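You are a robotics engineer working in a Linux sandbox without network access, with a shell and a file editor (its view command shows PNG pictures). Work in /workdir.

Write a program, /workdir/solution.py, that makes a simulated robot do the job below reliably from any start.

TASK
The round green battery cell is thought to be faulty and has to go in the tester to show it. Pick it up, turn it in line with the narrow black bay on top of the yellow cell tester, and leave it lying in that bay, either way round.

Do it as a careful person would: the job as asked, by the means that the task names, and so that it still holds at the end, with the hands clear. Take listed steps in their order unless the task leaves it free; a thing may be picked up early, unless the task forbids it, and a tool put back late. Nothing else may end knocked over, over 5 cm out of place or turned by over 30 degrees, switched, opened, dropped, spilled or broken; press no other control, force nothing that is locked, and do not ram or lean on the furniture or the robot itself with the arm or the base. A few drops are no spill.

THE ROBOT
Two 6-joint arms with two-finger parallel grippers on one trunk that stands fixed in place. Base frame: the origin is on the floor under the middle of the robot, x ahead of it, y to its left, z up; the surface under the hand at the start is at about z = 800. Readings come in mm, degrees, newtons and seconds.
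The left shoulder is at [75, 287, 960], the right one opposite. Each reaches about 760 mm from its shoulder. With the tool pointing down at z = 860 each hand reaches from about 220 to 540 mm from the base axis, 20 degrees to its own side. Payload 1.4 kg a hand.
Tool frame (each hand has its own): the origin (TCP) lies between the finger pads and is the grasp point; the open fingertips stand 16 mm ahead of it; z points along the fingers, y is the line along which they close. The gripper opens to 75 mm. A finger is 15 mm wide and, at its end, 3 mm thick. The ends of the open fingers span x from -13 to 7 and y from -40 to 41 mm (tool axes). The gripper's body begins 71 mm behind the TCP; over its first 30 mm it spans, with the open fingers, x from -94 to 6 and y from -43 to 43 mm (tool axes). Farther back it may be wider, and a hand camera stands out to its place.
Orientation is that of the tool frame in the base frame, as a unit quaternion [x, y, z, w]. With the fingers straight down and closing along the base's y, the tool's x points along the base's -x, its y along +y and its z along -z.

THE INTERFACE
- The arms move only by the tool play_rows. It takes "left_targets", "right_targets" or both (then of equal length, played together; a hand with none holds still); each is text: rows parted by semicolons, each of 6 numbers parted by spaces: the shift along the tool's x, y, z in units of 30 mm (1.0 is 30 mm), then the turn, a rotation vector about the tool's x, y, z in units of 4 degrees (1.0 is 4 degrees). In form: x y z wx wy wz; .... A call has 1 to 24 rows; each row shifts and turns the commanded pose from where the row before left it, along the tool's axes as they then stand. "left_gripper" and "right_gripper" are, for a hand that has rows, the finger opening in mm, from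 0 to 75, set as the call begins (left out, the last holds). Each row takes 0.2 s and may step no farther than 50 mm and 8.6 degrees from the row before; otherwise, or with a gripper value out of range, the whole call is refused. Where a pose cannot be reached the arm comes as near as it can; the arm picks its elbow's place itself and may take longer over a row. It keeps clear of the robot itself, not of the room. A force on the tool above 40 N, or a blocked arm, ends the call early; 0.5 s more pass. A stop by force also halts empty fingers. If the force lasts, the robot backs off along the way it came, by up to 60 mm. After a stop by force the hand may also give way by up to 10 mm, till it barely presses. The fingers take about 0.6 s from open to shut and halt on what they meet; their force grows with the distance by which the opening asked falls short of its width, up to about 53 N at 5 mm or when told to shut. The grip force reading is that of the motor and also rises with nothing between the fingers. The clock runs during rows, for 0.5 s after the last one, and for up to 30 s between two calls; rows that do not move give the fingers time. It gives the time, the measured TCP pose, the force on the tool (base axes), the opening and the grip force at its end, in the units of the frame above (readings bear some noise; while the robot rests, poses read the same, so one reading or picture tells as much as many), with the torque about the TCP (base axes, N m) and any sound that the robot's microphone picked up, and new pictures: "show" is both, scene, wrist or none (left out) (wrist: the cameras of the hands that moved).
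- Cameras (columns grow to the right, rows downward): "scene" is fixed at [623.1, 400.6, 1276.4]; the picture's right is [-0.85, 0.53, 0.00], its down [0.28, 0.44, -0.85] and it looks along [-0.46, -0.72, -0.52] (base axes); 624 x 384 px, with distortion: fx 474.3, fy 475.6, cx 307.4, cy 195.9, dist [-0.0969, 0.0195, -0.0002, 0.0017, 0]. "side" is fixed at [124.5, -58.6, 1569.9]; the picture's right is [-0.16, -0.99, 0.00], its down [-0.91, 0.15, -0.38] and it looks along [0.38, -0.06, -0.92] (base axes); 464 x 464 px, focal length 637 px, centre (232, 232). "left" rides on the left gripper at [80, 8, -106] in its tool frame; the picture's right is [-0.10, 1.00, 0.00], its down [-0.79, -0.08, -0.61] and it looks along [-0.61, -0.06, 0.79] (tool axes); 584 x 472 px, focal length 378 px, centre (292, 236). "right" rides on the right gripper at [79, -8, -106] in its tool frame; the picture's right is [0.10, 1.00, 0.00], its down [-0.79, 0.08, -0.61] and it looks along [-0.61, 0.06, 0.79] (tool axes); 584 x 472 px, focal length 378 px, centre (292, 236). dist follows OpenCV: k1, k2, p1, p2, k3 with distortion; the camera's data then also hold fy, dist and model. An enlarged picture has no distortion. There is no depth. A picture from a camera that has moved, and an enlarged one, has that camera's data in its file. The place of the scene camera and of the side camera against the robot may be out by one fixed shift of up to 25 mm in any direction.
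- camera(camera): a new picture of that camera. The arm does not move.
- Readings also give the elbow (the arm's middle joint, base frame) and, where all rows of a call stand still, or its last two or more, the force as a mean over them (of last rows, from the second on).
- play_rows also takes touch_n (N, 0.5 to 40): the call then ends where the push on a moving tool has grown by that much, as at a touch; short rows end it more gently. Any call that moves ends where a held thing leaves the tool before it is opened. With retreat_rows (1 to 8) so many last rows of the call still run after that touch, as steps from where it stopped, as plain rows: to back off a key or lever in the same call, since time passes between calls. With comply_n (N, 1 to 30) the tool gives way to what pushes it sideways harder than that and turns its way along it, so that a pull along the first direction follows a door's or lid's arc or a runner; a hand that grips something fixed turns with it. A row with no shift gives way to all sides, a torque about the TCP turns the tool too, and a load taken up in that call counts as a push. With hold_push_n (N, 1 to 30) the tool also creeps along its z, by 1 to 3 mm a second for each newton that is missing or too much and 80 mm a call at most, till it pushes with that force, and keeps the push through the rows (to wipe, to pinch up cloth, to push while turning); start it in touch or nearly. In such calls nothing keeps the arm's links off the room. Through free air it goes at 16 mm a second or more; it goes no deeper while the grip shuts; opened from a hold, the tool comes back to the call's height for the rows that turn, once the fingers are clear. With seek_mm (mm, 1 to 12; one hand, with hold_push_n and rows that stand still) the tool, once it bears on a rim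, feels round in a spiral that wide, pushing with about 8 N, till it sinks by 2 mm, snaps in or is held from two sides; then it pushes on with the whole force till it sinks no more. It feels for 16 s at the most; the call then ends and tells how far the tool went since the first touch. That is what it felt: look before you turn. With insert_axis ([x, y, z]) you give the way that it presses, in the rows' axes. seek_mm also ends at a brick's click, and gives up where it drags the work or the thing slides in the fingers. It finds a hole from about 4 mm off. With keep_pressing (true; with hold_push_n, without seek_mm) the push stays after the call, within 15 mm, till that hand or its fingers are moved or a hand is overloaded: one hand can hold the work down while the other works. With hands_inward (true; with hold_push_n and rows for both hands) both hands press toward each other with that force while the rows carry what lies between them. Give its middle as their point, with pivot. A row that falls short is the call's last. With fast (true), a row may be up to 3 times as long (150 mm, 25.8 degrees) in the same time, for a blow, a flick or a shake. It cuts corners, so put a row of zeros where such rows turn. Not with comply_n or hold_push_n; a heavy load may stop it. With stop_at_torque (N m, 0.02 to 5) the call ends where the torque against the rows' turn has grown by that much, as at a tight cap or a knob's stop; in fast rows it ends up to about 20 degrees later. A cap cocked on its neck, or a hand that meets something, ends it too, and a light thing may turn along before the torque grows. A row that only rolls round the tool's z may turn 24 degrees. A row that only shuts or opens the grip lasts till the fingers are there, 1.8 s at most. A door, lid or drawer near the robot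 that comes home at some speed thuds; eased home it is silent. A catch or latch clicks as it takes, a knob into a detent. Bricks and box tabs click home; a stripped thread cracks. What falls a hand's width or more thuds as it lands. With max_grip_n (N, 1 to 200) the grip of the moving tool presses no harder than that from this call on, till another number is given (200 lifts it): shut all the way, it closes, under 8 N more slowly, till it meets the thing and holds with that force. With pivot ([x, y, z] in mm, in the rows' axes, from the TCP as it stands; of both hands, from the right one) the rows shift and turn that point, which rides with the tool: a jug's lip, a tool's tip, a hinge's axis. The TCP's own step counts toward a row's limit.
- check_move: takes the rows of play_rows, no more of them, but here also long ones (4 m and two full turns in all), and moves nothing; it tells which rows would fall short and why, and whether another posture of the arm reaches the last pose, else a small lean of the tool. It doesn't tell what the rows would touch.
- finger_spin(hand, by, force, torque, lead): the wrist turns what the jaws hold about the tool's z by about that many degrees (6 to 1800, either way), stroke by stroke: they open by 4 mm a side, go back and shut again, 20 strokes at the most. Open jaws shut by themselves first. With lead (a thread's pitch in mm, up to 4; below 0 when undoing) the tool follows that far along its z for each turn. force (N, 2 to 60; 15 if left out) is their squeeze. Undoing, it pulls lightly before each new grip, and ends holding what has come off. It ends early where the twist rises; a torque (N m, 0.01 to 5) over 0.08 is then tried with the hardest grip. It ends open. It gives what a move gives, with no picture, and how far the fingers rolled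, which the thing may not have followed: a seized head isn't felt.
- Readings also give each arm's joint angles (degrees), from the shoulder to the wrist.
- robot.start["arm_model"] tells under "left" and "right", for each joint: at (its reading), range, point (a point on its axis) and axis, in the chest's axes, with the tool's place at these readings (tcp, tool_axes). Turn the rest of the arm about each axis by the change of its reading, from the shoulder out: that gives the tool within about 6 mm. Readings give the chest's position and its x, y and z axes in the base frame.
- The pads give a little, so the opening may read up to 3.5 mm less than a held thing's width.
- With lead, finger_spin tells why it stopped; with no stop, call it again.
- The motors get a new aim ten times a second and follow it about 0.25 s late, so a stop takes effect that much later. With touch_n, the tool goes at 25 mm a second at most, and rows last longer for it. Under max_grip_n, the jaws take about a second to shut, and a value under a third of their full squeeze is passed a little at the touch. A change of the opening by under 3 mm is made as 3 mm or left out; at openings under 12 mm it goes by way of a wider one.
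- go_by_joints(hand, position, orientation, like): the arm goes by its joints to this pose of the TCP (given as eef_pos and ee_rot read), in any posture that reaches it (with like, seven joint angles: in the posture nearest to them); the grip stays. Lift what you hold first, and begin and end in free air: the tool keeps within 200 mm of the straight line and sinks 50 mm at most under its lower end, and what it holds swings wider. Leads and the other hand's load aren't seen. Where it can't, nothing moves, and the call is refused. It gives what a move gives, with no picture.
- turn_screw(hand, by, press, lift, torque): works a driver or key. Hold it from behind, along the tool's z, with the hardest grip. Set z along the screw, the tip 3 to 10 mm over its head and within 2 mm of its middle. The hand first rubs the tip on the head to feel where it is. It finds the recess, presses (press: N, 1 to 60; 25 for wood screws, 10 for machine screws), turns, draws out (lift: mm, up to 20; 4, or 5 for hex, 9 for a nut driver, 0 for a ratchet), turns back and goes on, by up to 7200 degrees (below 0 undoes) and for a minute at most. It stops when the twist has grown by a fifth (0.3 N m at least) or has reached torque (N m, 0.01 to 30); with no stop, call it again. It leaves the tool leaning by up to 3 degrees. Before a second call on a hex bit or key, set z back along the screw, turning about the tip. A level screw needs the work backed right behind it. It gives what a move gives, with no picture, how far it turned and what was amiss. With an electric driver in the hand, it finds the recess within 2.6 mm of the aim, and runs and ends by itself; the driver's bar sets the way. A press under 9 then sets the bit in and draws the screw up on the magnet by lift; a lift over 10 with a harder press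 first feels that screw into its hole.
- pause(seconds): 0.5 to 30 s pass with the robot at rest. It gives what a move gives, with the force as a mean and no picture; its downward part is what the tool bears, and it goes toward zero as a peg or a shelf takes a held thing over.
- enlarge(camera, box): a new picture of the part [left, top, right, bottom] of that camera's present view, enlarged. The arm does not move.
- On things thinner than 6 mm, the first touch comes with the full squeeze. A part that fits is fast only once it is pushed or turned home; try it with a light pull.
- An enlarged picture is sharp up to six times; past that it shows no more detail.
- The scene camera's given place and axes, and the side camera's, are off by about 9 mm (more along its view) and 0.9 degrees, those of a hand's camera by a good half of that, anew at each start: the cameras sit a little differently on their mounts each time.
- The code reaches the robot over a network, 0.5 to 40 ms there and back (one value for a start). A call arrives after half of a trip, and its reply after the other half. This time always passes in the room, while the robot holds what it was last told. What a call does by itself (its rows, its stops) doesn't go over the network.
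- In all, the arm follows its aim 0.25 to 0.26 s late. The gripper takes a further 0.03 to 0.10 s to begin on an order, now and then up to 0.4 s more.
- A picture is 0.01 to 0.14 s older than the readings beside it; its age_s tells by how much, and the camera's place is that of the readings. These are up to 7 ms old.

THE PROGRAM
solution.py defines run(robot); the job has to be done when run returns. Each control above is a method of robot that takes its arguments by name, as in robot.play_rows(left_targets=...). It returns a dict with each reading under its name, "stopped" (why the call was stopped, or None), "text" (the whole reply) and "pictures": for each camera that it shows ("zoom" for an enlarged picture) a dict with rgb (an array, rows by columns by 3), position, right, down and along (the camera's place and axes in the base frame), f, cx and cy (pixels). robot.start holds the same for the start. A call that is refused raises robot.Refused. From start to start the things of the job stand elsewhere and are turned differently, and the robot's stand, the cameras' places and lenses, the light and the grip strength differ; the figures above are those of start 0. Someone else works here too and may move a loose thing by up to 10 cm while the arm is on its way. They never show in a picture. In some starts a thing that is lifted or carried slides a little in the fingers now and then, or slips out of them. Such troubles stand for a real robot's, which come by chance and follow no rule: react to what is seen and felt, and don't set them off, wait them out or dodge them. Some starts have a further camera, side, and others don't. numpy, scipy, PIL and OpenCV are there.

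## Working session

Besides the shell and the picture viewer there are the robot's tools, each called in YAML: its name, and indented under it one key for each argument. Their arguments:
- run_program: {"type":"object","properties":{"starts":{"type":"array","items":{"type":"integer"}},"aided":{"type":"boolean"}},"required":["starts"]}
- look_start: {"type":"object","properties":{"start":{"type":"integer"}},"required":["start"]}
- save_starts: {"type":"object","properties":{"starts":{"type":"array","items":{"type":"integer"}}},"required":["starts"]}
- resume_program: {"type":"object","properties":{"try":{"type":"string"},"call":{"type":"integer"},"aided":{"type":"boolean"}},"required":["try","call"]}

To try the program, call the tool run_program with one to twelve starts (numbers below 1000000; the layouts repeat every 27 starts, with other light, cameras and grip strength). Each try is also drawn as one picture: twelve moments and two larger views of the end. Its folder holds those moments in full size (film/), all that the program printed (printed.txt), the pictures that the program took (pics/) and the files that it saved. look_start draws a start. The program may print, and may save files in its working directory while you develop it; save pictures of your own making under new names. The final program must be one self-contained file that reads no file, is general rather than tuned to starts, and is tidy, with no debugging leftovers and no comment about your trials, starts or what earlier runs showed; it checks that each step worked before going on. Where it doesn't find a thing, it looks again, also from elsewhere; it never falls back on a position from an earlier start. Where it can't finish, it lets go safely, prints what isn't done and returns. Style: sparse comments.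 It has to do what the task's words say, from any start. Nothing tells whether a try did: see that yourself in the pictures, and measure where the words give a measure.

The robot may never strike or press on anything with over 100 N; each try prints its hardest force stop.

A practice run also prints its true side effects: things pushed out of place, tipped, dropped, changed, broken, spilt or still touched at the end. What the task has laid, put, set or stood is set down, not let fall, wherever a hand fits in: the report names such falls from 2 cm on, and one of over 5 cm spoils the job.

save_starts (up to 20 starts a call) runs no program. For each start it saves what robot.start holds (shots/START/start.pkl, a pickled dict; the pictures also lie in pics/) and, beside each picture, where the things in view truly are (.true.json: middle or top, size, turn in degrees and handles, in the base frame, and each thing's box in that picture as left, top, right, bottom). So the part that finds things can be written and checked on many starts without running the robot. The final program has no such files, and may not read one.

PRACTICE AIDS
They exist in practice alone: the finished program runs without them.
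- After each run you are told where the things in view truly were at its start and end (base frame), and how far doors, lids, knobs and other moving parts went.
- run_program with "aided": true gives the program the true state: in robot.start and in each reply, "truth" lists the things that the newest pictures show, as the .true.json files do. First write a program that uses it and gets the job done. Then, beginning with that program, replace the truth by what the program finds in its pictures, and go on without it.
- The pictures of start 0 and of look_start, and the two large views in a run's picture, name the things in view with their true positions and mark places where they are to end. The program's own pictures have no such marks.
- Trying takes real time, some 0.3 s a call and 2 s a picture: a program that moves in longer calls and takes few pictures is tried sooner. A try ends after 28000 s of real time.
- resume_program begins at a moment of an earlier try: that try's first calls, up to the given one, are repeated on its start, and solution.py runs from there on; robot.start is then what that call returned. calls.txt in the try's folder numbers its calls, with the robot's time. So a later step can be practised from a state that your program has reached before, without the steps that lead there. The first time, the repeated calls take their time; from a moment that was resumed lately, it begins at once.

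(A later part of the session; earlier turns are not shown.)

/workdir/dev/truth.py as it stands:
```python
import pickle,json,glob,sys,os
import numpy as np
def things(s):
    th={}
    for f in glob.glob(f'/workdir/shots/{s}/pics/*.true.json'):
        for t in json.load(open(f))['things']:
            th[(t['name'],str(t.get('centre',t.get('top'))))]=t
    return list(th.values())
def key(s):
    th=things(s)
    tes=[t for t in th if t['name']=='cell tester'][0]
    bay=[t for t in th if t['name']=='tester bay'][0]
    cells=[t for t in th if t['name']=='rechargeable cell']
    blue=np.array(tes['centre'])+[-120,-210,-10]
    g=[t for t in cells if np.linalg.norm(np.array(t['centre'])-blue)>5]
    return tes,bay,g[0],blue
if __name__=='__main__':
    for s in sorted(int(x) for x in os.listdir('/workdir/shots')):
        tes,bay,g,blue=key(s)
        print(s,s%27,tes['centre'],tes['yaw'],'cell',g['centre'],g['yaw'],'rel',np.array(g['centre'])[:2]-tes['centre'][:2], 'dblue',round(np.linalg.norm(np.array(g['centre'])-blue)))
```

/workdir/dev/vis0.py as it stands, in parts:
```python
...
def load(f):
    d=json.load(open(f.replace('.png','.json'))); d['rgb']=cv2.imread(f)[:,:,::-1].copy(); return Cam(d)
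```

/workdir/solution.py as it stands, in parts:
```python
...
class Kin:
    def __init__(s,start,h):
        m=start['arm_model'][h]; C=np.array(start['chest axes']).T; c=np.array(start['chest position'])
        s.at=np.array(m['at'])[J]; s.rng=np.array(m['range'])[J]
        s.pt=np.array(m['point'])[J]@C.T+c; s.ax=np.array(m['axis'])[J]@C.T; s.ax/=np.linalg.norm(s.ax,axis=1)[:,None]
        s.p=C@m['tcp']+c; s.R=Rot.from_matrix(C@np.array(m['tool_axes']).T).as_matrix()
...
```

View /workdir/dev/m1.png

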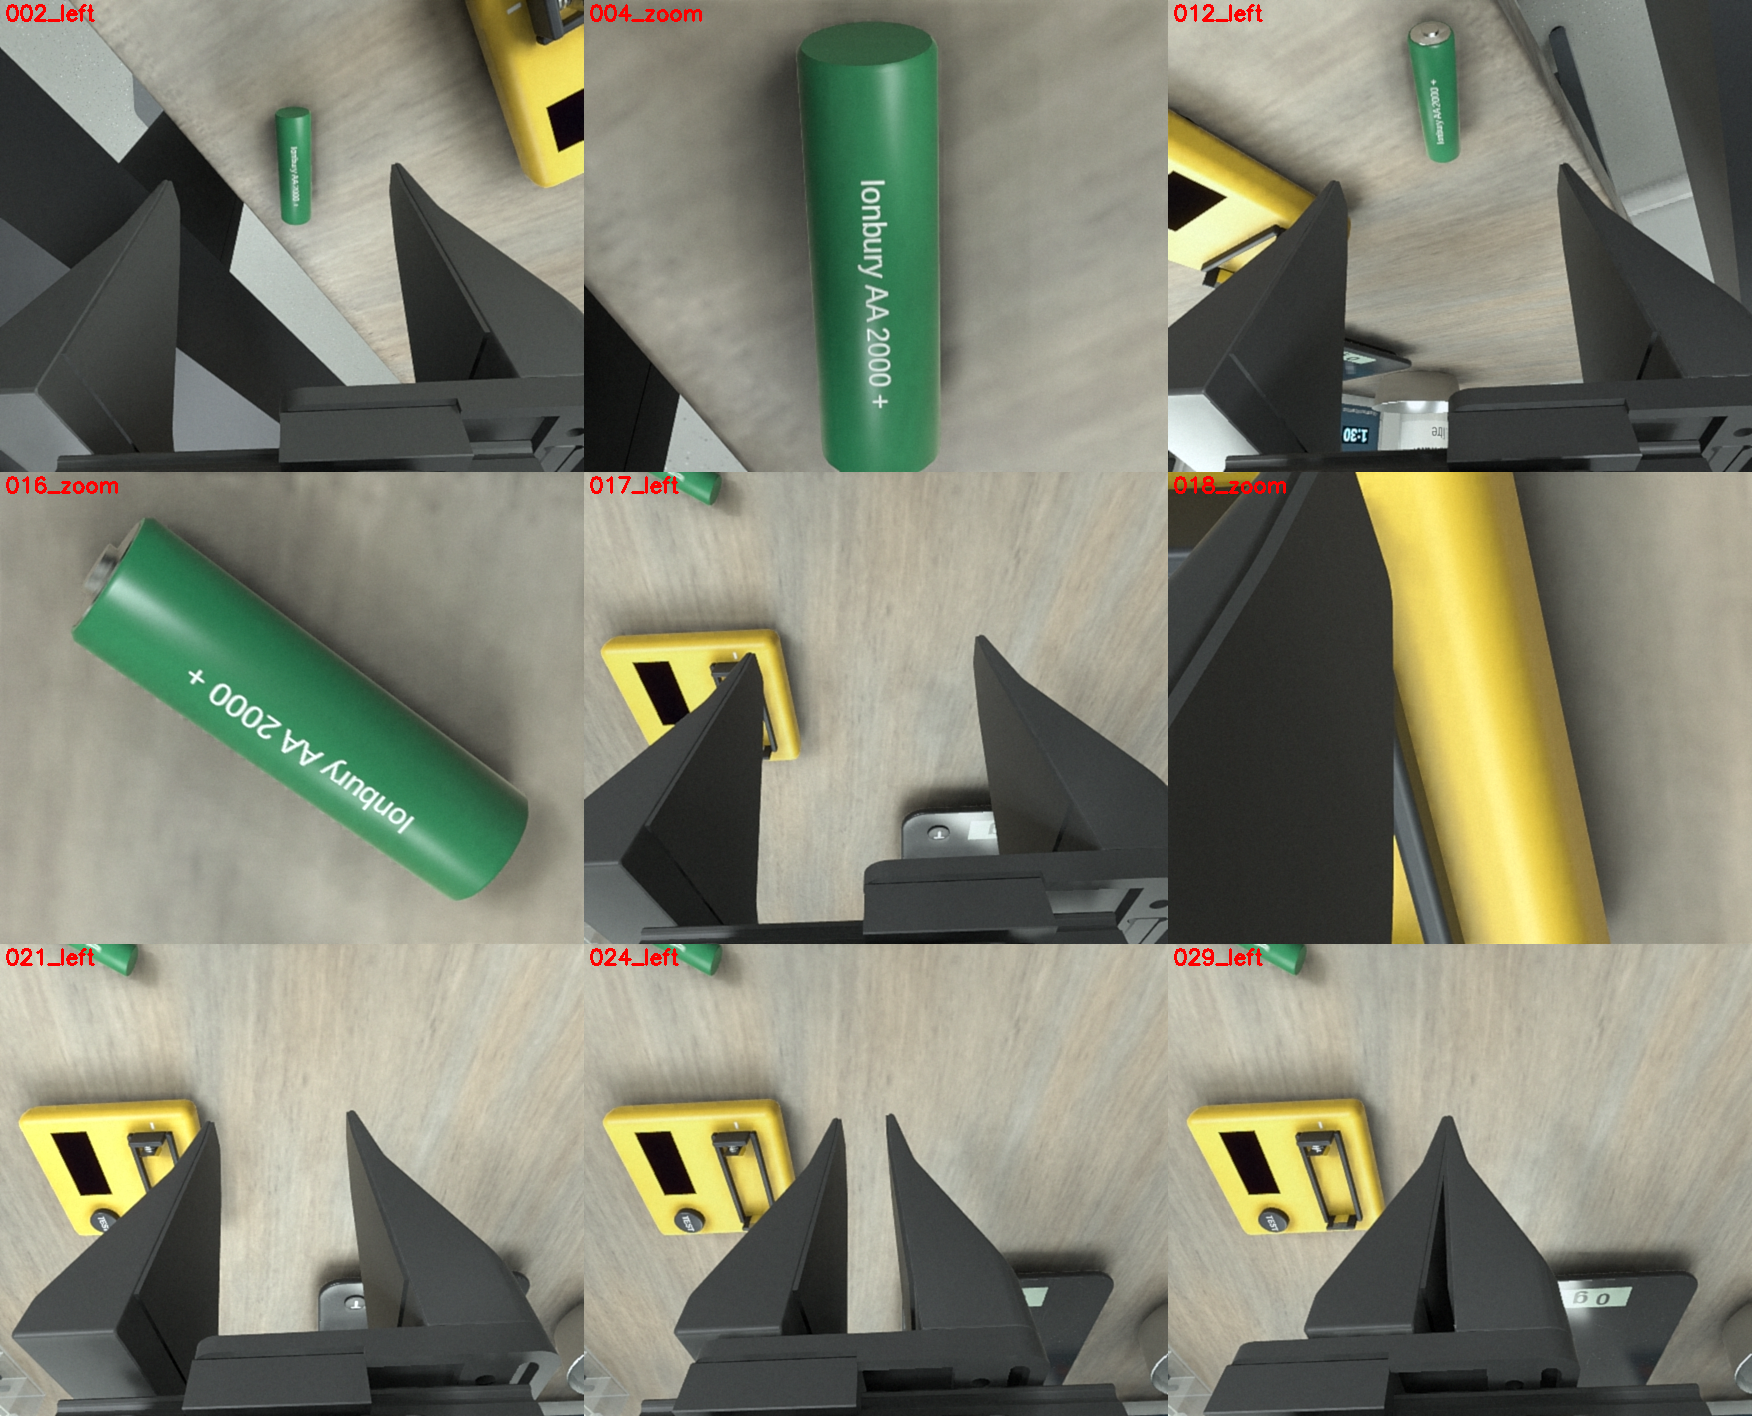

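```bash
mkdir -p /workdir/src; cd /workdir; cat > src/a_head.py <<'EOF'
"""Pick up the green cell and lay it in the bay of the yellow tester.

Lengths are in mm, angles in degrees, poses are 4x4 matrices. The arms' readings are
too coarse for the bay, so the last millimetres are steered by the hand's camera.
"""
import itertools

import cv2
import numpy as np
from numpy.linalg import inv, norm
from scipy.ndimage import gaussian_filter1d, map_coordinates
from scipy.spatial.transform import Rotation

TABLE = 800.0
HANDS = ("left", "right")

# Tester frame: origin in the middle of the yellow top, x along the bay.
# Parts are (low corner, high corner, edge radius).
TESTER_HEIGHT = 22.0
BODY = ((-45, -47.5, -22), (45, 47.5, 0), 6.3)
BLACK_PARTS = [
    ((-35.87, -29.8, 0.14), (7.79, -10.17, 0.15), 0.0),  # display
    ((-34.05, 12.09, 0), (30.04, 15.07, 4.94), 1.45),  # rails
    ((-34.05, 33.13, 0), (30.04, 36.11, 4.94), 1.45),
    ((-34.05, 15.0, 0), (-30.9, 33.2, 12), 1.45),  # end walls
    ((27.0, 15.0, 0), (30.04, 33.2, 12), 1.45),
]
FITTINGS = [
    ((-32, 19, 0), (-22, 29, 14.4), 0.0),  # spring contact
    ((24.5, 19, 0), (27, 29, 12), 0.0),  # fixed contact
    ((19, -28, 0), (35, -12, 5), 0.0),  # button
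]
BAY = np.array([0.0, 24.1, 0.0])

# Cell frame: origin in the middle, x along the axis.
CELL_RADIUS = 7.1
CELL_HALF = 25.0
NUB = 1.3
CAP_RADIUS = 6.3

# Outline of a finger in the tool frame; y counts outward from its inner face.
FINGER = np.array([[6.7, 17.0, -34.7], [6.5, 7.6, -11.95], [6.5, 2.96, 14.6],
                   [6.4, 0.07, 14.96], [-5.96, 0.03, 14.83], [-30.5, 0.7, -14.35]])
FINGER_ROOT = np.array([[7, 33, -71], [7, 0, -71], [-78, 0, -71]])


class Trouble(Exception):
    """A step did not work."""


# Geometry

def frame(position=(0, 0, 0), rotation=np.eye(3)):
    pose = np.eye(4)
    pose[:3, :3], pose[:3, 3] = rotation, position
    return pose


def turn(x=0.0, y=0.0, z=0.0):
    return Rotation.from_rotvec([x, y, z], degrees=True).as_matrix()


def turn_vector(rotation):
    return Rotation.from_matrix(rotation).as_rotvec(degrees=True)


def apply(pose, points):
    return np.asarray(points, float) @ pose[:3, :3].T + pose[:3, 3]


def unit(vectors):
    return vectors / (norm(vectors, axis=-1, keepdims=True) + 1e-12)


def nudged(pose, step):
    return pose @ frame(step[:3], turn(*step[3:]))


def step_between(a, b):
    change = inv(a) @ b
    return np.r_[change[:3, 3], turn_vector(change[:3, :3])]


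def shifted(pose, shift):
    return frame(pose[:3, 3] + shift, pose[:3, :3])


def raised(pose, height):
    return shifted(pose, (0, 0, height))


def wrap(angle):
    return (angle + 180) % 360 - 180


def bearing(vector):
    return np.degrees(np.arctan2(vector[1], vector[0]))


def apart(a, b):
    return norm(a[:2, 3] - b[:2, 3])


EOF
cat > src/b_vision.py <<'EOF'
# Vision

class View:
    """A picture and its camera; `hidden` marks the pixels that the gripper covers."""

    def __init__(self, picture, pose=None):
        self.rgb = np.asarray(picture["rgb"], np.float32)
        axes = np.array([picture["right"], picture["down"], picture["along"]]).T
        given = frame(picture["position"], Rotation.from_matrix(axes).as_matrix())
        self.pose = given if pose is None else pose
        self.focal = np.array([picture["f"], picture.get("fy", picture["f"])])
        self.centre = np.array([picture["cx"], picture["cy"]])
        self.dist = picture.get("dist")
        self.hidden = np.zeros(self.rgb.shape[:2], np.uint8)
        red, green, blue = cv2.split(self.rgb)
        self.bright = self.rgb.max(axis=2)
        self.yellow = (red + green) / 2 - blue
        self.green = np.clip((green - red) / (green + red + 12), 0, 0.25) * 400
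        self.is_yellow = (self.yellow > 0.45 * red + 6) & (green > 0.62 * red) & (green < 1.1 * red)
        self.is_green = (green > 1.3 * red + 5) & (green > 1.08 * blue + 2)

    def project(self, points):
        local = apply(inv(self.pose), points)
        xy = local[..., :2] / np.maximum(local[..., 2:], 1.0)
        if self.dist is not None:
            r2 = np.minimum((xy ** 2).sum(axis=-1, keepdims=True), 1.5)
            xy = xy * (1 + self.dist[0] * r2 + self.dist[1] * r2 ** 2)
        return xy * self.focal + self.centre

    def shows(self, pixels, border=0):
        size = np.array(self.hidden.shape[::-1])
        inside = ((pixels >= border) & (pixels < size - border)).all(axis=-1)
        index = np.clip(pixels, 0, size - 1).astype(int)
        return inside & (self.hidden[index[..., 1], index[..., 0]] == 0)

    def hide(self, points):
        hull = cv2.convexHull(np.clip(self.project(points), -2e4, 2e4).astype(np.int32))
        cv2.fillConvexPoly(self.hidden, hull, 1)

    def hide_gripper(self, tool, opening):
        rim = np.array(list(itertools.product((-1, 1), repeat=3))) * (1.0, 0.7, 1.0)
        for side in (-1, 1):
            for part in (FINGER[1:], np.vstack([FINGER[[0, 1, 4, 5]], FINGER_ROOT])):
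                corners = (part + (0, opening / 2, 0)) * (1, side, 1)
                self.hide(apply(tool, (corners[:, None] + rim).reshape(-1, 3)))
        self.hide(apply(tool, list(itertools.product((-94, 8), (-70, 70), (-66, -95)))))

    def from_above(self, mask, corner, size, height, cell):
        """The mask as a map of the level plane at that height, and where the map is seen."""
        x, y = (corner[i] + cell * np.arange(int(size[i] / cell)) for i in (0, 1))
        pixels = self.project(np.stack(np.broadcast_arrays(x[None], y[:, None], height), axis=-1))
        seen = self.shows(pixels)
        where = np.clip(pixels - 0.5, -9, 9999).astype(np.float32)
        return cv2.remap(mask.astype(np.float32), where, None, cv2.INTER_LINEAR) * seen, seen


def blobs(view, mask, height):
    """Points on the level plane at that height, for each patch of the mask."""
    corner, cell = np.array([60.0, -650.0]), 2.0
    plan = view.from_above(mask, corner, (840, 1300), height, cell)[0] > 0.4
    plan = cv2.morphologyEx(plan.astype(np.uint8), cv2.MORPH_CLOSE, np.ones((3, 3), np.uint8))
    count, labels, stats, _ = cv2.connectedComponentsWithStats(plan)
    return [np.argwhere(labels == k)[:, ::-1] * cell + corner
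            for k in range(1, count) if stats[k, cv2.CC_STAT_AREA] >= 40]


def spot_cells(view, height=TABLE + CELL_RADIUS):
    """Rough (score, pose) of each green patch that is shaped like the cell."""
    found = []
    for points in blobs(view, view.is_green, height):
        middle = points.mean(axis=0)
        sight = np.r_[middle, height] - view.pose[:3, 3]
        smear = sight[:2] / sight[2] * CELL_RADIUS / 2
        spread, axes = np.linalg.eigh(np.cov(points.T) - np.outer(smear, smear))
        width, length = np.sqrt(12 * np.maximum(spread, 1))
        filled = 4 * len(points) / (12 * np.sqrt(np.linalg.det(np.cov(points.T))) + 1)
        misfit = np.array([np.log(length / 49) / 0.25, np.log(width / 14) / 0.4, max(0, 0.95 - filled) / 0.15])
        score = np.exp(-misfit @ misfit / 2)
        if score > 0.05:
            found.append((score, frame((*middle, height), turn(z=bearing(axes[:, 1])))))
    return found


def tester_pattern(yaw, cell):
    """The tester from above: positive where it is yellow, negative where it is not."""
    steps = np.arange(-76, 76.1, cell)
    x, y = np.moveaxis(np.stack(np.meshgrid(steps, steps), axis=-1) @ turn(z=yaw)[:2, :2], -1, 0)
    pattern = np.where((abs(x) < 53) & (abs(y) < 55.5), -0.7, 0.0)
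    for (low, high, _), weight in [(BODY, 1.0)] + [(part, -2.5) for part in BLACK_PARTS + FITTINGS]:
        pattern[(x > low[0]) & (x < high[0]) & (y > low[1]) & (y < high[1])] = weight
    return (pattern / abs(pattern).sum()).astype(np.float32)


def spot_testers(view, heights=(0,)):
    """Rough (score, pose) of each yellow patch that is patterned like the tester."""
    cell, found = 2.0, []
    patterns = {yaw: tester_pattern(yaw, cell) for yaw in range(-180, 180, 6)}
    top = TABLE + TESTER_HEIGHT
    for points in blobs(view, view.is_yellow, top):
        if len(points) * cell ** 2 < 1500:
            continue
        matches = []
        for height in top + np.array(heights, float):
            eye = view.pose[:3, 3]
            middle = eye[:2] + (points.mean(axis=0) - eye[:2]) * (eye[2] - height) / (eye[2] - top)
            plan, seen = view.from_above(view.is_yellow, middle - 116, (234, 234), height, cell)
            for yaw, pattern in patterns.items():
                scores = cv2.matchTemplate((2 * plan - seen).astype(np.float32), pattern, cv2.TM_CCORR)
                _, score, _, at = cv2.minMaxLoc(scores)
                matches.append((score, frame((*(middle - 40 + cell * np.array(at)), height), turn(z=yaw))))
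        found.append(max(matches, key=lambda match: match[0]))
    return [match for match in found if match[0] > 0.25]


def sight_normals(points, tangents, outward, eye):
    normals = unit(np.cross(tangents, points - eye))
    return normals * np.sign((normals * outward).sum(axis=-1, keepdims=True))


def grazing_normals(offset, radius):
    """Both normals of a circle at which lines from a point at this offset touch it."""
    ratio = min(radius / norm(offset), 0.999)
    x, y = unit(offset)
    return [ratio * np.array([x, y]) + side * np.sqrt(1 - ratio ** 2) * np.array([-y, x]) for side in (-1, 1)]


def box_outline(part, eye):
    low, high, radius = np.add(part[0], part[2]), np.subtract(part[1], part[2]), part[2]
    points, normals = [np.zeros((0, 3))], [np.zeros((0, 3))]
    for axis, *signs in itertools.product(range(3), (-1, 1), (-1, 1)):
        across = [i for i in range(3) if i != axis]
        if high[axis] - low[axis] < 4 or (radius > 0 and axis < 2 and signs[1] < 0):
            continue
        corner = np.where(np.array(signs) > 0, high[across], low[across])
        for normal in grazing_normals(eye[across] - corner, radius):
            if (normal * signs).min() >= 0:
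                line = np.zeros((2, int((high[axis] - low[axis]) / 1.5), 3))
                line[0, :, axis] = low[axis] + np.linspace(0.06, 0.94, line.shape[1]) * (high - low)[axis]
                line[0][:, across], line[1][:, across] = corner + radius * normal, normal
                points.append(line[0])
                normals.append(line[1])
    return np.vstack(points), np.vstack(normals)


def in_line_with(part, points, eye, margin):
    rays = points - eye + 1e-9
    near, far = (np.subtract(part[0], margin) - eye) / rays, (np.add(part[1], margin) - eye) / rays
    return np.minimum(near, far).max(axis=1) < np.maximum(near, far).min(axis=1)


def tester_outline(eye):
    points, normals = [], []
    for part in [BODY] + BLACK_PARTS:
        edge, outward = box_outline(part, eye)
        free = np.ones(len(edge), bool)
        for other in BLACK_PARTS + FITTINGS:
            if other is not part:
                free &= ~in_line_with(other, edge, eye, 0.8)
        points.append(edge[free])
        normals.append(outward[free] * (1 if part is BODY else -1))
    return np.vstack(points), np.vstack(normals)


def cell_outline(eye, plus):
    """Border of the green sleeve; `plus` (1 or -1) tells at which end the metal cap is."""
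    ends = {end: end * (CELL_HALF - (NUB if end == plus else 0)) for end in (-1, 1)}
    along = np.linspace(ends[-1] + 2, ends[1] - 2, 24)
    points, normals = [], []
    for normal in grazing_normals(eye[1:], CELL_RADIUS):
        points.append(np.c_[along, np.tile(CELL_RADIUS * normal, (len(along), 1))])
        normals.append(np.tile(np.r_[0, normal], (len(along), 1)))
    for end, x in ends.items():
        facing = (eye[0] - x) * end > 0
        behind = facing and end != plus
        angles = np.radians(bearing(eye[1:]) + 180 * behind + np.linspace(-55, 55, 14))
        radial = np.c_[0 * angles, np.cos(angles), np.sin(angles)]
        rim = (x, 0, 0) + radial * (CAP_RADIUS if facing and end == plus else CELL_RADIUS - 0.3)
        points.append(rim)
        normals.append(sight_normals(rim, np.cross((1, 0, 0), radial), (end, 0, 0), eye))
    return np.vstack(points), np.vstack(normals)


def finger_outline(eye, opening):
    points, normals = [], []
    for side in (-1, 1):
        corners = (FINGER + (0, opening / 2, 0)) * (1, side, 1)
        for a, b, count, inward in ((0, 1, 10, (0, -side, 0)), (1, 2, 10, (0, -side, 0)), (2, 3, 2, (0, 0, -1)),
                                    (3, 4, 5, (0, side, 0)), (4, 5, 14, (0, side, 0))):
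            line = corners[a] + np.linspace(0, 1, count + 4)[2:-2, None] * (corners[b] - corners[a])
            points.append(line)
            normals.append(sight_normals(line, corners[b] - corners[a], inward, eye))
    return np.vstack(points), np.vstack(normals)


def find_edges(view, field, outline, pose, reach):
    """For each outline point in sight: how far (pixels) off it the field falls, and how a step moves it."""
    to_camera = inv(view.pose) @ pose
    points, normals = outline(inv(to_camera)[:3, 3])
    local, pixels = apply(to_camera, points), view.project(apply(pose, points))
    across = unit((normals @ to_camera[:3, :3].T)[:, :2])
    depth = np.maximum(local[:, 2:], 1.0)
    pull = np.c_[across, -(across * local[:, :2] / depth).sum(axis=1)] * view.focal[0] / depth @ to_camera[:3, :3]
    slope = np.c_[pull, np.radians(np.cross(points, pull))]

    offsets = np.arange(-reach - 3, reach + 3.01, 0.25)
    where = pixels[:, None] + offsets[:, None] * across[:, None]
    profile = map_coordinates(field, [where[..., 1] - 0.5, where[..., 0] - 0.5], order=1, mode="nearest")
    fall = -4 * gaussian_filter1d(profile, 3, order=1, axis=1)
    fall[~view.shows(where)] = 0
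    rows = np.arange(len(points))
    best = 12 + (fall * (1 - 0.3 * abs(offsets) / reach))[:, 12:-12].argmax(axis=1)
    best += np.stack([fall[rows, best + k] for k in (-1, 0, 1)]).argmax(axis=0) - 1
    before, peak, after = (fall[rows, best + k] for k in (-1, 0, 1))
    miss = offsets[best] + np.clip(0.125 * (before - after) / (before - 2 * peak + after - 1e-9), -0.2, 0.2)
    seen = view.shows(pixels + 2 * across, 2) & view.shows(pixels - 2 * across, 2)
    sharp = (peak > 5) & (peak >= np.maximum(before, after))
    view.debug = (pixels[seen], (pixels + miss[:, None] * across)[seen & sharp])  #DBG
    return miss[seen], slope[seen], sharp[seen]


def fit_outline(views, field, outline, guess, spread, reaches):
    """Refine a pose by the edges of a field. Gives the pose, and the share and number of points that fit."""
    pose, stiffness = guess, 1 / np.square(spread)
    for reach in reaches:
        parts = [find_edges(view, getattr(view, field), outline, pose, reach) for view in views]
        miss, slope, sharp = (np.concatenate(part) for part in zip(*parts))
        step, drift = np.zeros(6), step_between(guess, pose)
        for scale in reach * np.array([1, 0.5, 0.3, 0.2, 0.2]):
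            weight = sharp / (scale ** 2 + (miss - slope @ step) ** 2)
            step = np.linalg.solve(slope.T * weight @ slope + np.diag(stiffness),
                                   slope.T @ (weight * miss) - stiffness * drift)
        pose = nudged(pose, step)
    fits = sharp & (abs(miss - slope @ step) < 0.4 * reach)
    return pose, fits.sum() / max(len(fits), 1), fits.sum()


def fit_fingers(view, tool, opening):
    """Where the tool truly is in a hand's picture, and the share of its outline that fits."""
    to_camera = inv(view.pose) @ tool
    points, normals = finger_outline(inv(to_camera)[:3, 3], opening)
    across = unit((normals @ to_camera[:3, :3].T)[:, :2])
    span = np.arange(-15, 15.1)
    shifts = np.array(list(itertools.product(span, span, span[::2]))) @ view.pose[:3, :3].T
    u, v = np.moveaxis(view.project(apply(tool, points) + shifts[:, None]).astype(int), -1, 0)
    rise_v, rise_u = np.gradient(cv2.GaussianBlur(view.bright, (0, 0), 2))
    at = v.clip(0, rise_v.shape[0] - 1), u.clip(0, rise_v.shape[1] - 1)
    scores = np.clip(-rise_u[at] * across[:, 0] - rise_v[at] * across[:, 1], -3, 8).mean(axis=1)
    return fit_outline([view], "bright", lambda eye: finger_outline(eye, opening),
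                       shifted(tool, shifts[scores.argmax()]), (3, 3, 3, 0.3, 0.3, 0.3), (5, 3, 2))[:2]


def fit_tester(view, guess):
    view.hidden, gripper = view.hidden | cv2.dilate(view.is_green.astype(np.uint8), np.ones((7, 7))), view.hidden
    fit = fit_outline([view], "yellow", tester_outline, guess, (10, 10, 10, 4, 4, 5), (14, 10, 7, 4, 2.5, 2))
    view.hidden = gripper
    return fit


def fit_cell(views, guess, spread, reaches):
    fits = [fit_outline(views, "green", lambda eye, plus=plus: cell_outline(eye, plus), guess, spread, reaches) + (plus,)
            for plus in (-1, 1)]
    return max(fits, key=lambda fit: fit[1])


EOF
cat > dev/build.sh <<'EOF'
cd /workdir
if [ "$1" = final ]; then cat src/[a-d]_*.py | grep -v '#DBG' > solution.py; else cat src/[a-d]_*.py $1 > solution.py; fi
EOF
cat > dev/t_coarse.py <<'EOF'
import sys,pickle,time; sys.path[:0]=['/workdir','/workdir/dev']
from solution import *
from truth import key
for s in range(60):
    st=pickle.load(open(f'/workdir/shots/{s}/start.pkl','rb')); tes,bay,g,_=key(s)
    t0=time.time(); o1=[];o2=[]
    for n,p in st['pictures'].items():
        v=View(p)
        if n in HANDS: v.hide_gripper(frame(st[n+'_eef_pos'],Rotation.from_quat(st[n+'_ee_rot']).as_matrix()),75)
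        for sc,T in spot_testers(v):
            o1.append(f"{n[:2]} {sc:.2f} d{norm(T[:2,3]-tes['centre'][:2]):.0f} y{bearing(T[:3,0]):.0f}")
        for sc,T in spot_cells(v):
            o2.append(f"{n[:2]} {sc:.2f} d{norm(T[:2,3]-g['centre'][:2]):.0f} y{(bearing(T[:3,0])-g['yaw']+90)%180-90:.0f}")
    print(s,'T:',' | '.join(o1),'   C:',' | '.join(o2),f'{time.time()-t0:.1f}s')
EOF
sh dev/build.sh; python3 dev/t_coarse.py
```

```text
0 T: sc 0.47 d6 y0 | ri 0.27 d26 y-96 | le 0.38 d45 y6 | si 0.67 d18 y0    C: sc 0.86 d1 y-0 | ri 0.96 d27 y-7 | le 0.12 d45 y8 | si 0.99 d18 y-0 0.4s
1 T: sc 0.69 d11 y0 | ri 0.27 d2 y0 | le 0.37 d15 y0 | si 0.59 d11 y0    C: sc 0.98 d12 y0 | ri 1.00 d5 y-1 | le 0.79 d23 y2 | si 1.00 d13 y2 0.4s
2 T: sc 0.62 d11 y0 | si 0.50 d15 y0    C: sc 0.99 d5 y-2 | ri 0.98 d16 y1 | le 0.90 d32 y-1 | si 1.00 d14 y-1 0.3s
3 T: sc 0.64 d24 y0 | ri 0.40 d15 y6 | le 0.46 d22 y-6 | si 0.44 d14 y0    C: sc 0.91 d29 y1 | ri 0.99 d12 y3 | si 1.00 d11 y1 0.4s
4 T: sc 0.64 d8 y0 | si 0.51 d14 y0    C: sc 0.95 d11 y-1 | si 0.97 d11 y-2 0.3s
5 T: sc 0.53 d34 y0 | si 0.66 d8 y0    C: ri 0.98 d20 y0 | le 0.94 d21 y2 | si 1.00 d6 y0 0.4s
6 T: sc 0.43 d44 y0 | le 0.52 d21 y0 | si 0.66 d21 y0    C: sc 0.82 d48 y-0 | ri 1.00 d18 y-3 | le 0.89 d17 y3 | si 0.99 d20 y-1 0.4s
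7 T: sc 0.28 d42 y90 | ri 0.30 d16 y6 | le 0.40 d29 y0 | si 0.69 d15 y0    C: sc 1.00 d12 y1 | ri 0.21 d19 y-4 | si 0.99 d17 y0 0.4s
8 T: sc 0.49 d14 y0 | le 0.26 d60 y-84 | si 0.79 d10 y0    C: sc 0.93 d13 y0 | ri 0.98 d12 y-3 | si 0.99 d9 y0 0.4s
9 T: sc 0.56 d20 y0 | ri 0.29 d20 y0 | le 0.38 d18 y0 | si 0.57 d17 y0    C: sc 0.83 d23 y-2 | ri 0.99 d9 y0 | le 0.98 d26 y1 | si 0.85 d12 y-0 0.4s
10 T: sc 0.32 d28 y0 | le 0.26 d31 y-90 | si 0.57 d8 y0    C: si 1.00 d9 y-0 0.3s
11 T: sc 0.53 d18 y0 | ri 0.43 d16 y0 | le 0.67 d13 y0 | si 0.41 d20 y0    C: sc 0.97 d22 y-0 | ri 0.99 d9 y2 | le 0.39 d10 y-2 | si 0.99 d23 y-2 0.4s
12 T: sc 0.49 d18 y0 | ri 0.29 d8 y-6 | le 0.51 d8 y0 | si 0.81 d14 y0    C: sc 1.00 d11 y0 | ri 0.87 d14 y-4 | le 1.00 d12 y2 | si 1.00 d14 y0 0.4s
13 T: sc 0.51 d8 y0 | ri 0.27 d46 y-96 | si 0.62 d3 y0    C: sc 0.85 d9 y3 | ri 0.94 d23 y-3 | le 0.36 d13 y1 | si 0.99 d3 y1 0.4s
14 T: sc 0.67 d24 y0 | ri 0.60 d3 y0 | le 0.59 d23 y0 | si 0.65 d11 y0    C: sc 0.99 d25 y-1 | ri 0.95 d2 y-2 | le 0.94 d36 y2 | si 1.00 d13 y0 0.4s
15 T: sc 0.65 d20 y0 | ri 0.26 d11 y0 | si 0.71 d5 y0    C: sc 0.92 d21 y1 | ri 0.66 d9 y-5 | si 1.00 d4 y-0 0.3s
16 T: sc 0.61 d1 y0 | ri 0.44 d14 y0 | le 0.35 d11 y0 | si 0.70 d13 y0    C: sc 0.95 d3 y-2 | ri 0.98 d7 y1 | le 1.00 d2 y2 | si 1.00 d13 y-1 0.4s
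17 T: sc 0.28 d38 y-90 | ri 0.49 d26 y0 | le 0.50 d11 y0 | si 0.32 d13 y0    C: sc 0.82 d16 y2 | ri 0.98 d17 y1 | si 1.00 d15 y-0 0.4s
18 T: sc 0.48 d19 y0 | si 0.62 d9 y0    C: sc 0.51 d18 y-1 | ri 0.92 d23 y2 | le 0.95 d11 y2 | si 1.00 d6 y0 0.4s
19 T: sc 0.56 d3 y0 | ri 0.27 d39 y-84 | le 0.28 d19 y-6 | si 0.33 d20 y0    C: sc 0.68 d3 y2 | ri 0.99 d7 y-1 | si 0.21 d20 y-5 0.4s
20 T: sc 0.67 d6 y0 | le 0.27 d49 y-90 | si 0.66 d24 y0    C: sc 0.99 d10 y-0 | ri 0.92 d4 y2 | le 0.87 d8 y1 | si 0.98 d25 y0 0.3s
21 T: sc 0.53 d13 y0 | ri 0.29 d54 y-84 | le 0.45 d8 y6 | si 0.34 d18 y6    C: sc 0.21 d746 y84 | sc 0.64 d2 y-5 | ri 0.96 d14 y7 | si 0.99 d17 y1 0.4s
22 T: sc 0.42 d15 y0 | ri 0.27 d49 y-84 | le 0.37 d11 y0 | si 0.55 d11 y0    C: sc 0.91 d18 y-0 | ri 0.99 d7 y2 | si 1.00 d14 y0 0.4s
23 T: sc 0.49 d13 y0 | si 0.60 d16 y0    C: sc 0.95 d15 y-2 | sc 0.52 d771 y37 | le 0.94 d27 y4 | si 1.00 d13 y-1 0.3s
24 T: sc 0.29 d22 y-6 | ri 0.56 d24 y0 | le 0.57 d18 y-6 | si 0.66 d21 y0    C: sc 0.08 d565 y-55 | sc 0.99 d20 y1 | ri 0.98 d15 y1 | le 0.99 d17 y-2 | si 0.65 d22 y-4 0.4s
25 T: sc 0.56 d6 y0 | si 0.62 d12 y0    C: sc 0.98 d7 y2 | ri 0.93 d38 y-3 | le 0.99 d14 y-0 | si 0.99 d14 y1 0.4s
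26 T: sc 0.50 d16 y0 | ri 0.35 d6 y0 | le 0.42 d18 y0 | si 0.59 d11 y0    C: sc 0.99 d13 y-0 | ri 0.88 d6 y-5 | le 1.00 d14 y1 | si 1.00 d10 y0 0.4s
27 T: sc 0.59 d10 y0 | ri 0.26 d32 y-96 | le 0.33 d68 y-84 | si 0.60 d9 y0    C: sc 0.86 d12 y1 | ri 0.97 d25 y-5 | si 1.00 d8 y0 0.4s
28 T: sc 0.33 d14 y-6 | si 0.69 d18 y0    C: sc 0.70 d21 y0 | ri 1.00 d12 y-2 | le 0.82 d19 y3 | si 0.99 d18 y1 0.4s
29 T: sc 0.59 d12 y0 | si 0.65 d13 y0    C: sc 1.00 d17 y1 | ri 0.96 d6 y1 | le 0.83 d37 y-1 | si 0.99 d13 y-0 0.3s
30 T: sc 0.53 d7 y0 | ri 0.44 d11 y6 | le 0.51 d11 y0 | si 0.62 d20 y0    C: sc 0.99 d8 y2 | ri 0.96 d8 y2 | si 0.99 d21 y-0 0.4s
31 T: sc 0.61 d0 y0 | si 0.40 d10 y0    C: sc 0.88 d2 y1 | ri 0.36 d41 y5 | si 1.00 d12 y-1 0.3s
32 T: sc 0.62 d9 y0 | si 0.59 d2 y0    C: sc 0.98 d9 y-1 | ri 0.97 d13 y1 | le 0.95 d10 y1 | si 0.99 d5 y1 0.3s
33 T: sc 0.53 d14 y0 | le 0.41 d20 y0 | si 0.61 d17 y0    C: sc 0.85 d13 y-3 | ri 0.99 d15 y-2 | le 0.87 d17 y2 | si 0.92 d13 y1 0.3s
34 T: sc 0.61 d14 y0 | ri 0.56 d12 y0 | le 0.53 d38 y0 | si 0.64 d13 y0    C: sc 0.94 d13 y2 | ri 1.00 d1 y4 | si 0.58 d8 y3 0.4s
35 T: sc 0.48 d12 y0 | le 0.45 d28 y0 | si 0.65 d18 y0    C: sc 0.98 d9 y-1 | sc 0.15 d652 y72 | le 0.93 d24 y5 | si 0.98 d19 y0 0.3s
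36 T: sc 0.49 d10 y0 | ri 0.37 d20 y0 | le 0.30 d15 y0 | si 0.58 d17 y0    C: sc 0.93 d6 y1 | ri 0.98 d9 y-0 | le 0.94 d24 y-1 | si 0.99 d16 y0 0.4s
37 T: sc 0.60 d8 y0 | ri 0.26 d78 y6 | le 0.40 d34 y0 | si 0.67 d13 y0    C: sc 0.95 d9 y0 | ri 0.33 d58 y3 | si 1.00 d12 y-1 0.4s
38 T: sc 0.56 d14 y0 | ri 0.60 d19 y0 | le 0.69 d10 y0 | si 0.60 d19 y0    C: sc 0.87 d10 y0 | ri 0.15 d16 y-6 | si 1.00 d21 y-0 0.4s
39 T: sc 0.39 d22 y0 | ri 0.50 d12 y0 | le 0.47 d9 y0 | si 0.43 d12 y0    C: sc 0.80 d25 y1 | ri 0.97 d9 y-4 | le 1.00 d9 y1 | si 0.94 d14 y1 0.4s
40 T: sc 0.64 d7 y0 | le 0.31 d16 y0 | si 0.66 d15 y0    C: sc 0.91 d4 y2 | ri 0.83 d32 y-3 | le 0.51 d9 y1 | si 0.99 d15 y1 0.3s
41 T: sc 0.63 d26 y0 | ri 0.57 d16 y0 | le 0.73 d21 y0 | si 0.65 d17 y0    C: sc 0.99 d25 y-1 | ri 0.97 d15 y-2 | le 0.97 d31 y1 | si 0.99 d20 y-0 0.4s
42 T: sc 0.39 d11 y0 | si 0.72 d16 y0    C: sc 0.82 d4 y1 | ri 0.64 d16 y-4 | si 0.98 d19 y1 0.3s
43 T: sc 0.61 d16 y0 | ri 0.52 d12 y0 | le 0.42 d5 y0 | si 0.66 d7 y0    C: sc 0.83 d20 y1 | ri 1.00 d8 y1 | le 0.98 d6 y2 | si 1.00 d9 y1 0.4s
44 T: sc 0.63 d9 y0 | ri 0.28 d55 y-84 | le 0.40 d4 y0 | si 0.40 d12 y6    C: sc 1.00 d9 y1 | ri 0.98 d7 y2 | si 0.97 d12 y0 0.4s
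45 T: sc 0.56 d21 y0    C: sc 0.98 d20 y3 | ri 0.93 d28 y2 | le 1.00 d9 y2 | si 0.99 d11 y0 0.3s
46 T: sc 0.55 d26 y0 | ri 0.30 d2 y0 | le 0.29 d16 y6 | si 0.73 d17 y0    C: sc 0.90 d26 y1 | sc 0.53 d693 y50 | ri 0.97 d1 y0 | si 1.00 d18 y-1 0.4s
47 T: sc 0.66 d3 y0 | si 0.57 d21 y0    C: sc 0.98 d5 y-0 | ri 0.94 d14 y1 | le 0.75 d16 y1 | si 0.99 d19 y-1 0.3s
48 T: sc 0.50 d28 y0 | ri 0.25 d52 y-84 | le 0.47 d7 y6 | si 0.53 d16 y0    C: sc 0.57 d25 y0 | ri 0.23 d17 y10 | si 0.99 d12 y0 0.4s
49 T: sc 0.47 d20 y0 | ri 0.28 d52 y-84 | le 0.49 d7 y0 | si 0.66 d10 y0    C: sc 0.92 d25 y-5 | ri 0.98 d7 y2 | le 0.98 d1 y3 | si 1.00 d11 y1 0.4s
50 T: sc 0.65 d9 y0    C: sc 0.93 d5 y0 | le 0.98 d34 y4 | si 0.99 d19 y0 0.3s
51 T: sc 0.54 d23 y0 | ri 0.55 d21 y0 | le 0.50 d13 y0 | si 0.70 d14 y0    C: sc 0.97 d26 y0 | ri 0.96 d18 y1 | le 0.88 d16 y-7 | si 0.94 d14 y-3 0.4s
52 T: sc 0.64 d5 y0 | le 0.35 d10 y0 | si 0.68 d23 y0    C: sc 0.90 d3 y1 | ri 0.98 d29 y-2 | le 1.00 d6 y0 | si 1.00 d24 y1 0.4s
53 T: sc 0.59 d33 y0 | ri 0.26 d16 y-6 | le 0.45 d24 y0 | si 0.68 d18 y0    C: sc 0.96 d33 y-0 | ri 0.95 d11 y-1 | le 0.98 d16 y2 | si 0.99 d16 y-1 0.4s
54 T: sc 0.48 d17 y0 | ri 0.27 d34 y-90 | le 0.43 d43 y6 | si 0.42 d29 y0    C: sc 0.94 d15 y0 | ri 0.99 d18 y-5 | si 1.00 d23 y-1 0.4s
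55 T: sc 0.49 d33 y0 | le 0.32 d22 y0 | si 0.67 d18 y0    C: sc 0.98 d32 y1 | ri 0.98 d3 y-2 | le 0.80 d16 y-1 | si 0.98 d18 y1 0.4s
56 T: sc 0.50 d12 y0 | ri 0.35 d17 y6 | si 0.60 d13 y0    C: sc 1.00 d6 y-2 | ri 0.99 d8 y1 | le 0.82 d25 y-2 | si 1.00 d13 y-0 0.4s
57 T: sc 0.42 d11 y0 | ri 0.52 d16 y6 | le 0.48 d12 y-6 | si 0.25 d12 y-6    C: sc 0.95 d12 y1 | ri 0.99 d9 y3 | si 0.99 d13 y-0 0.4s
58 T: sc 0.54 d8 y0 | ri 0.43 d55 y0 | si 0.58 d9 y0    C: sc 0.17 d557 y69 | sc 0.99 d7 y-0 | ri 0.81 d39 y-4 | si 0.98 d5 y-0 0.4s
59 T: sc 0.65 d27 y0 | ri 0.25 d24 y-84 | le 0.26 d13 y0 | si 0.67 d13 y0    C: sc 0.96 d28 y1 | ri 0.99 d25 y1 | le 0.85 d9 y2 | si 1.00 d13 y-0 0.4s
```

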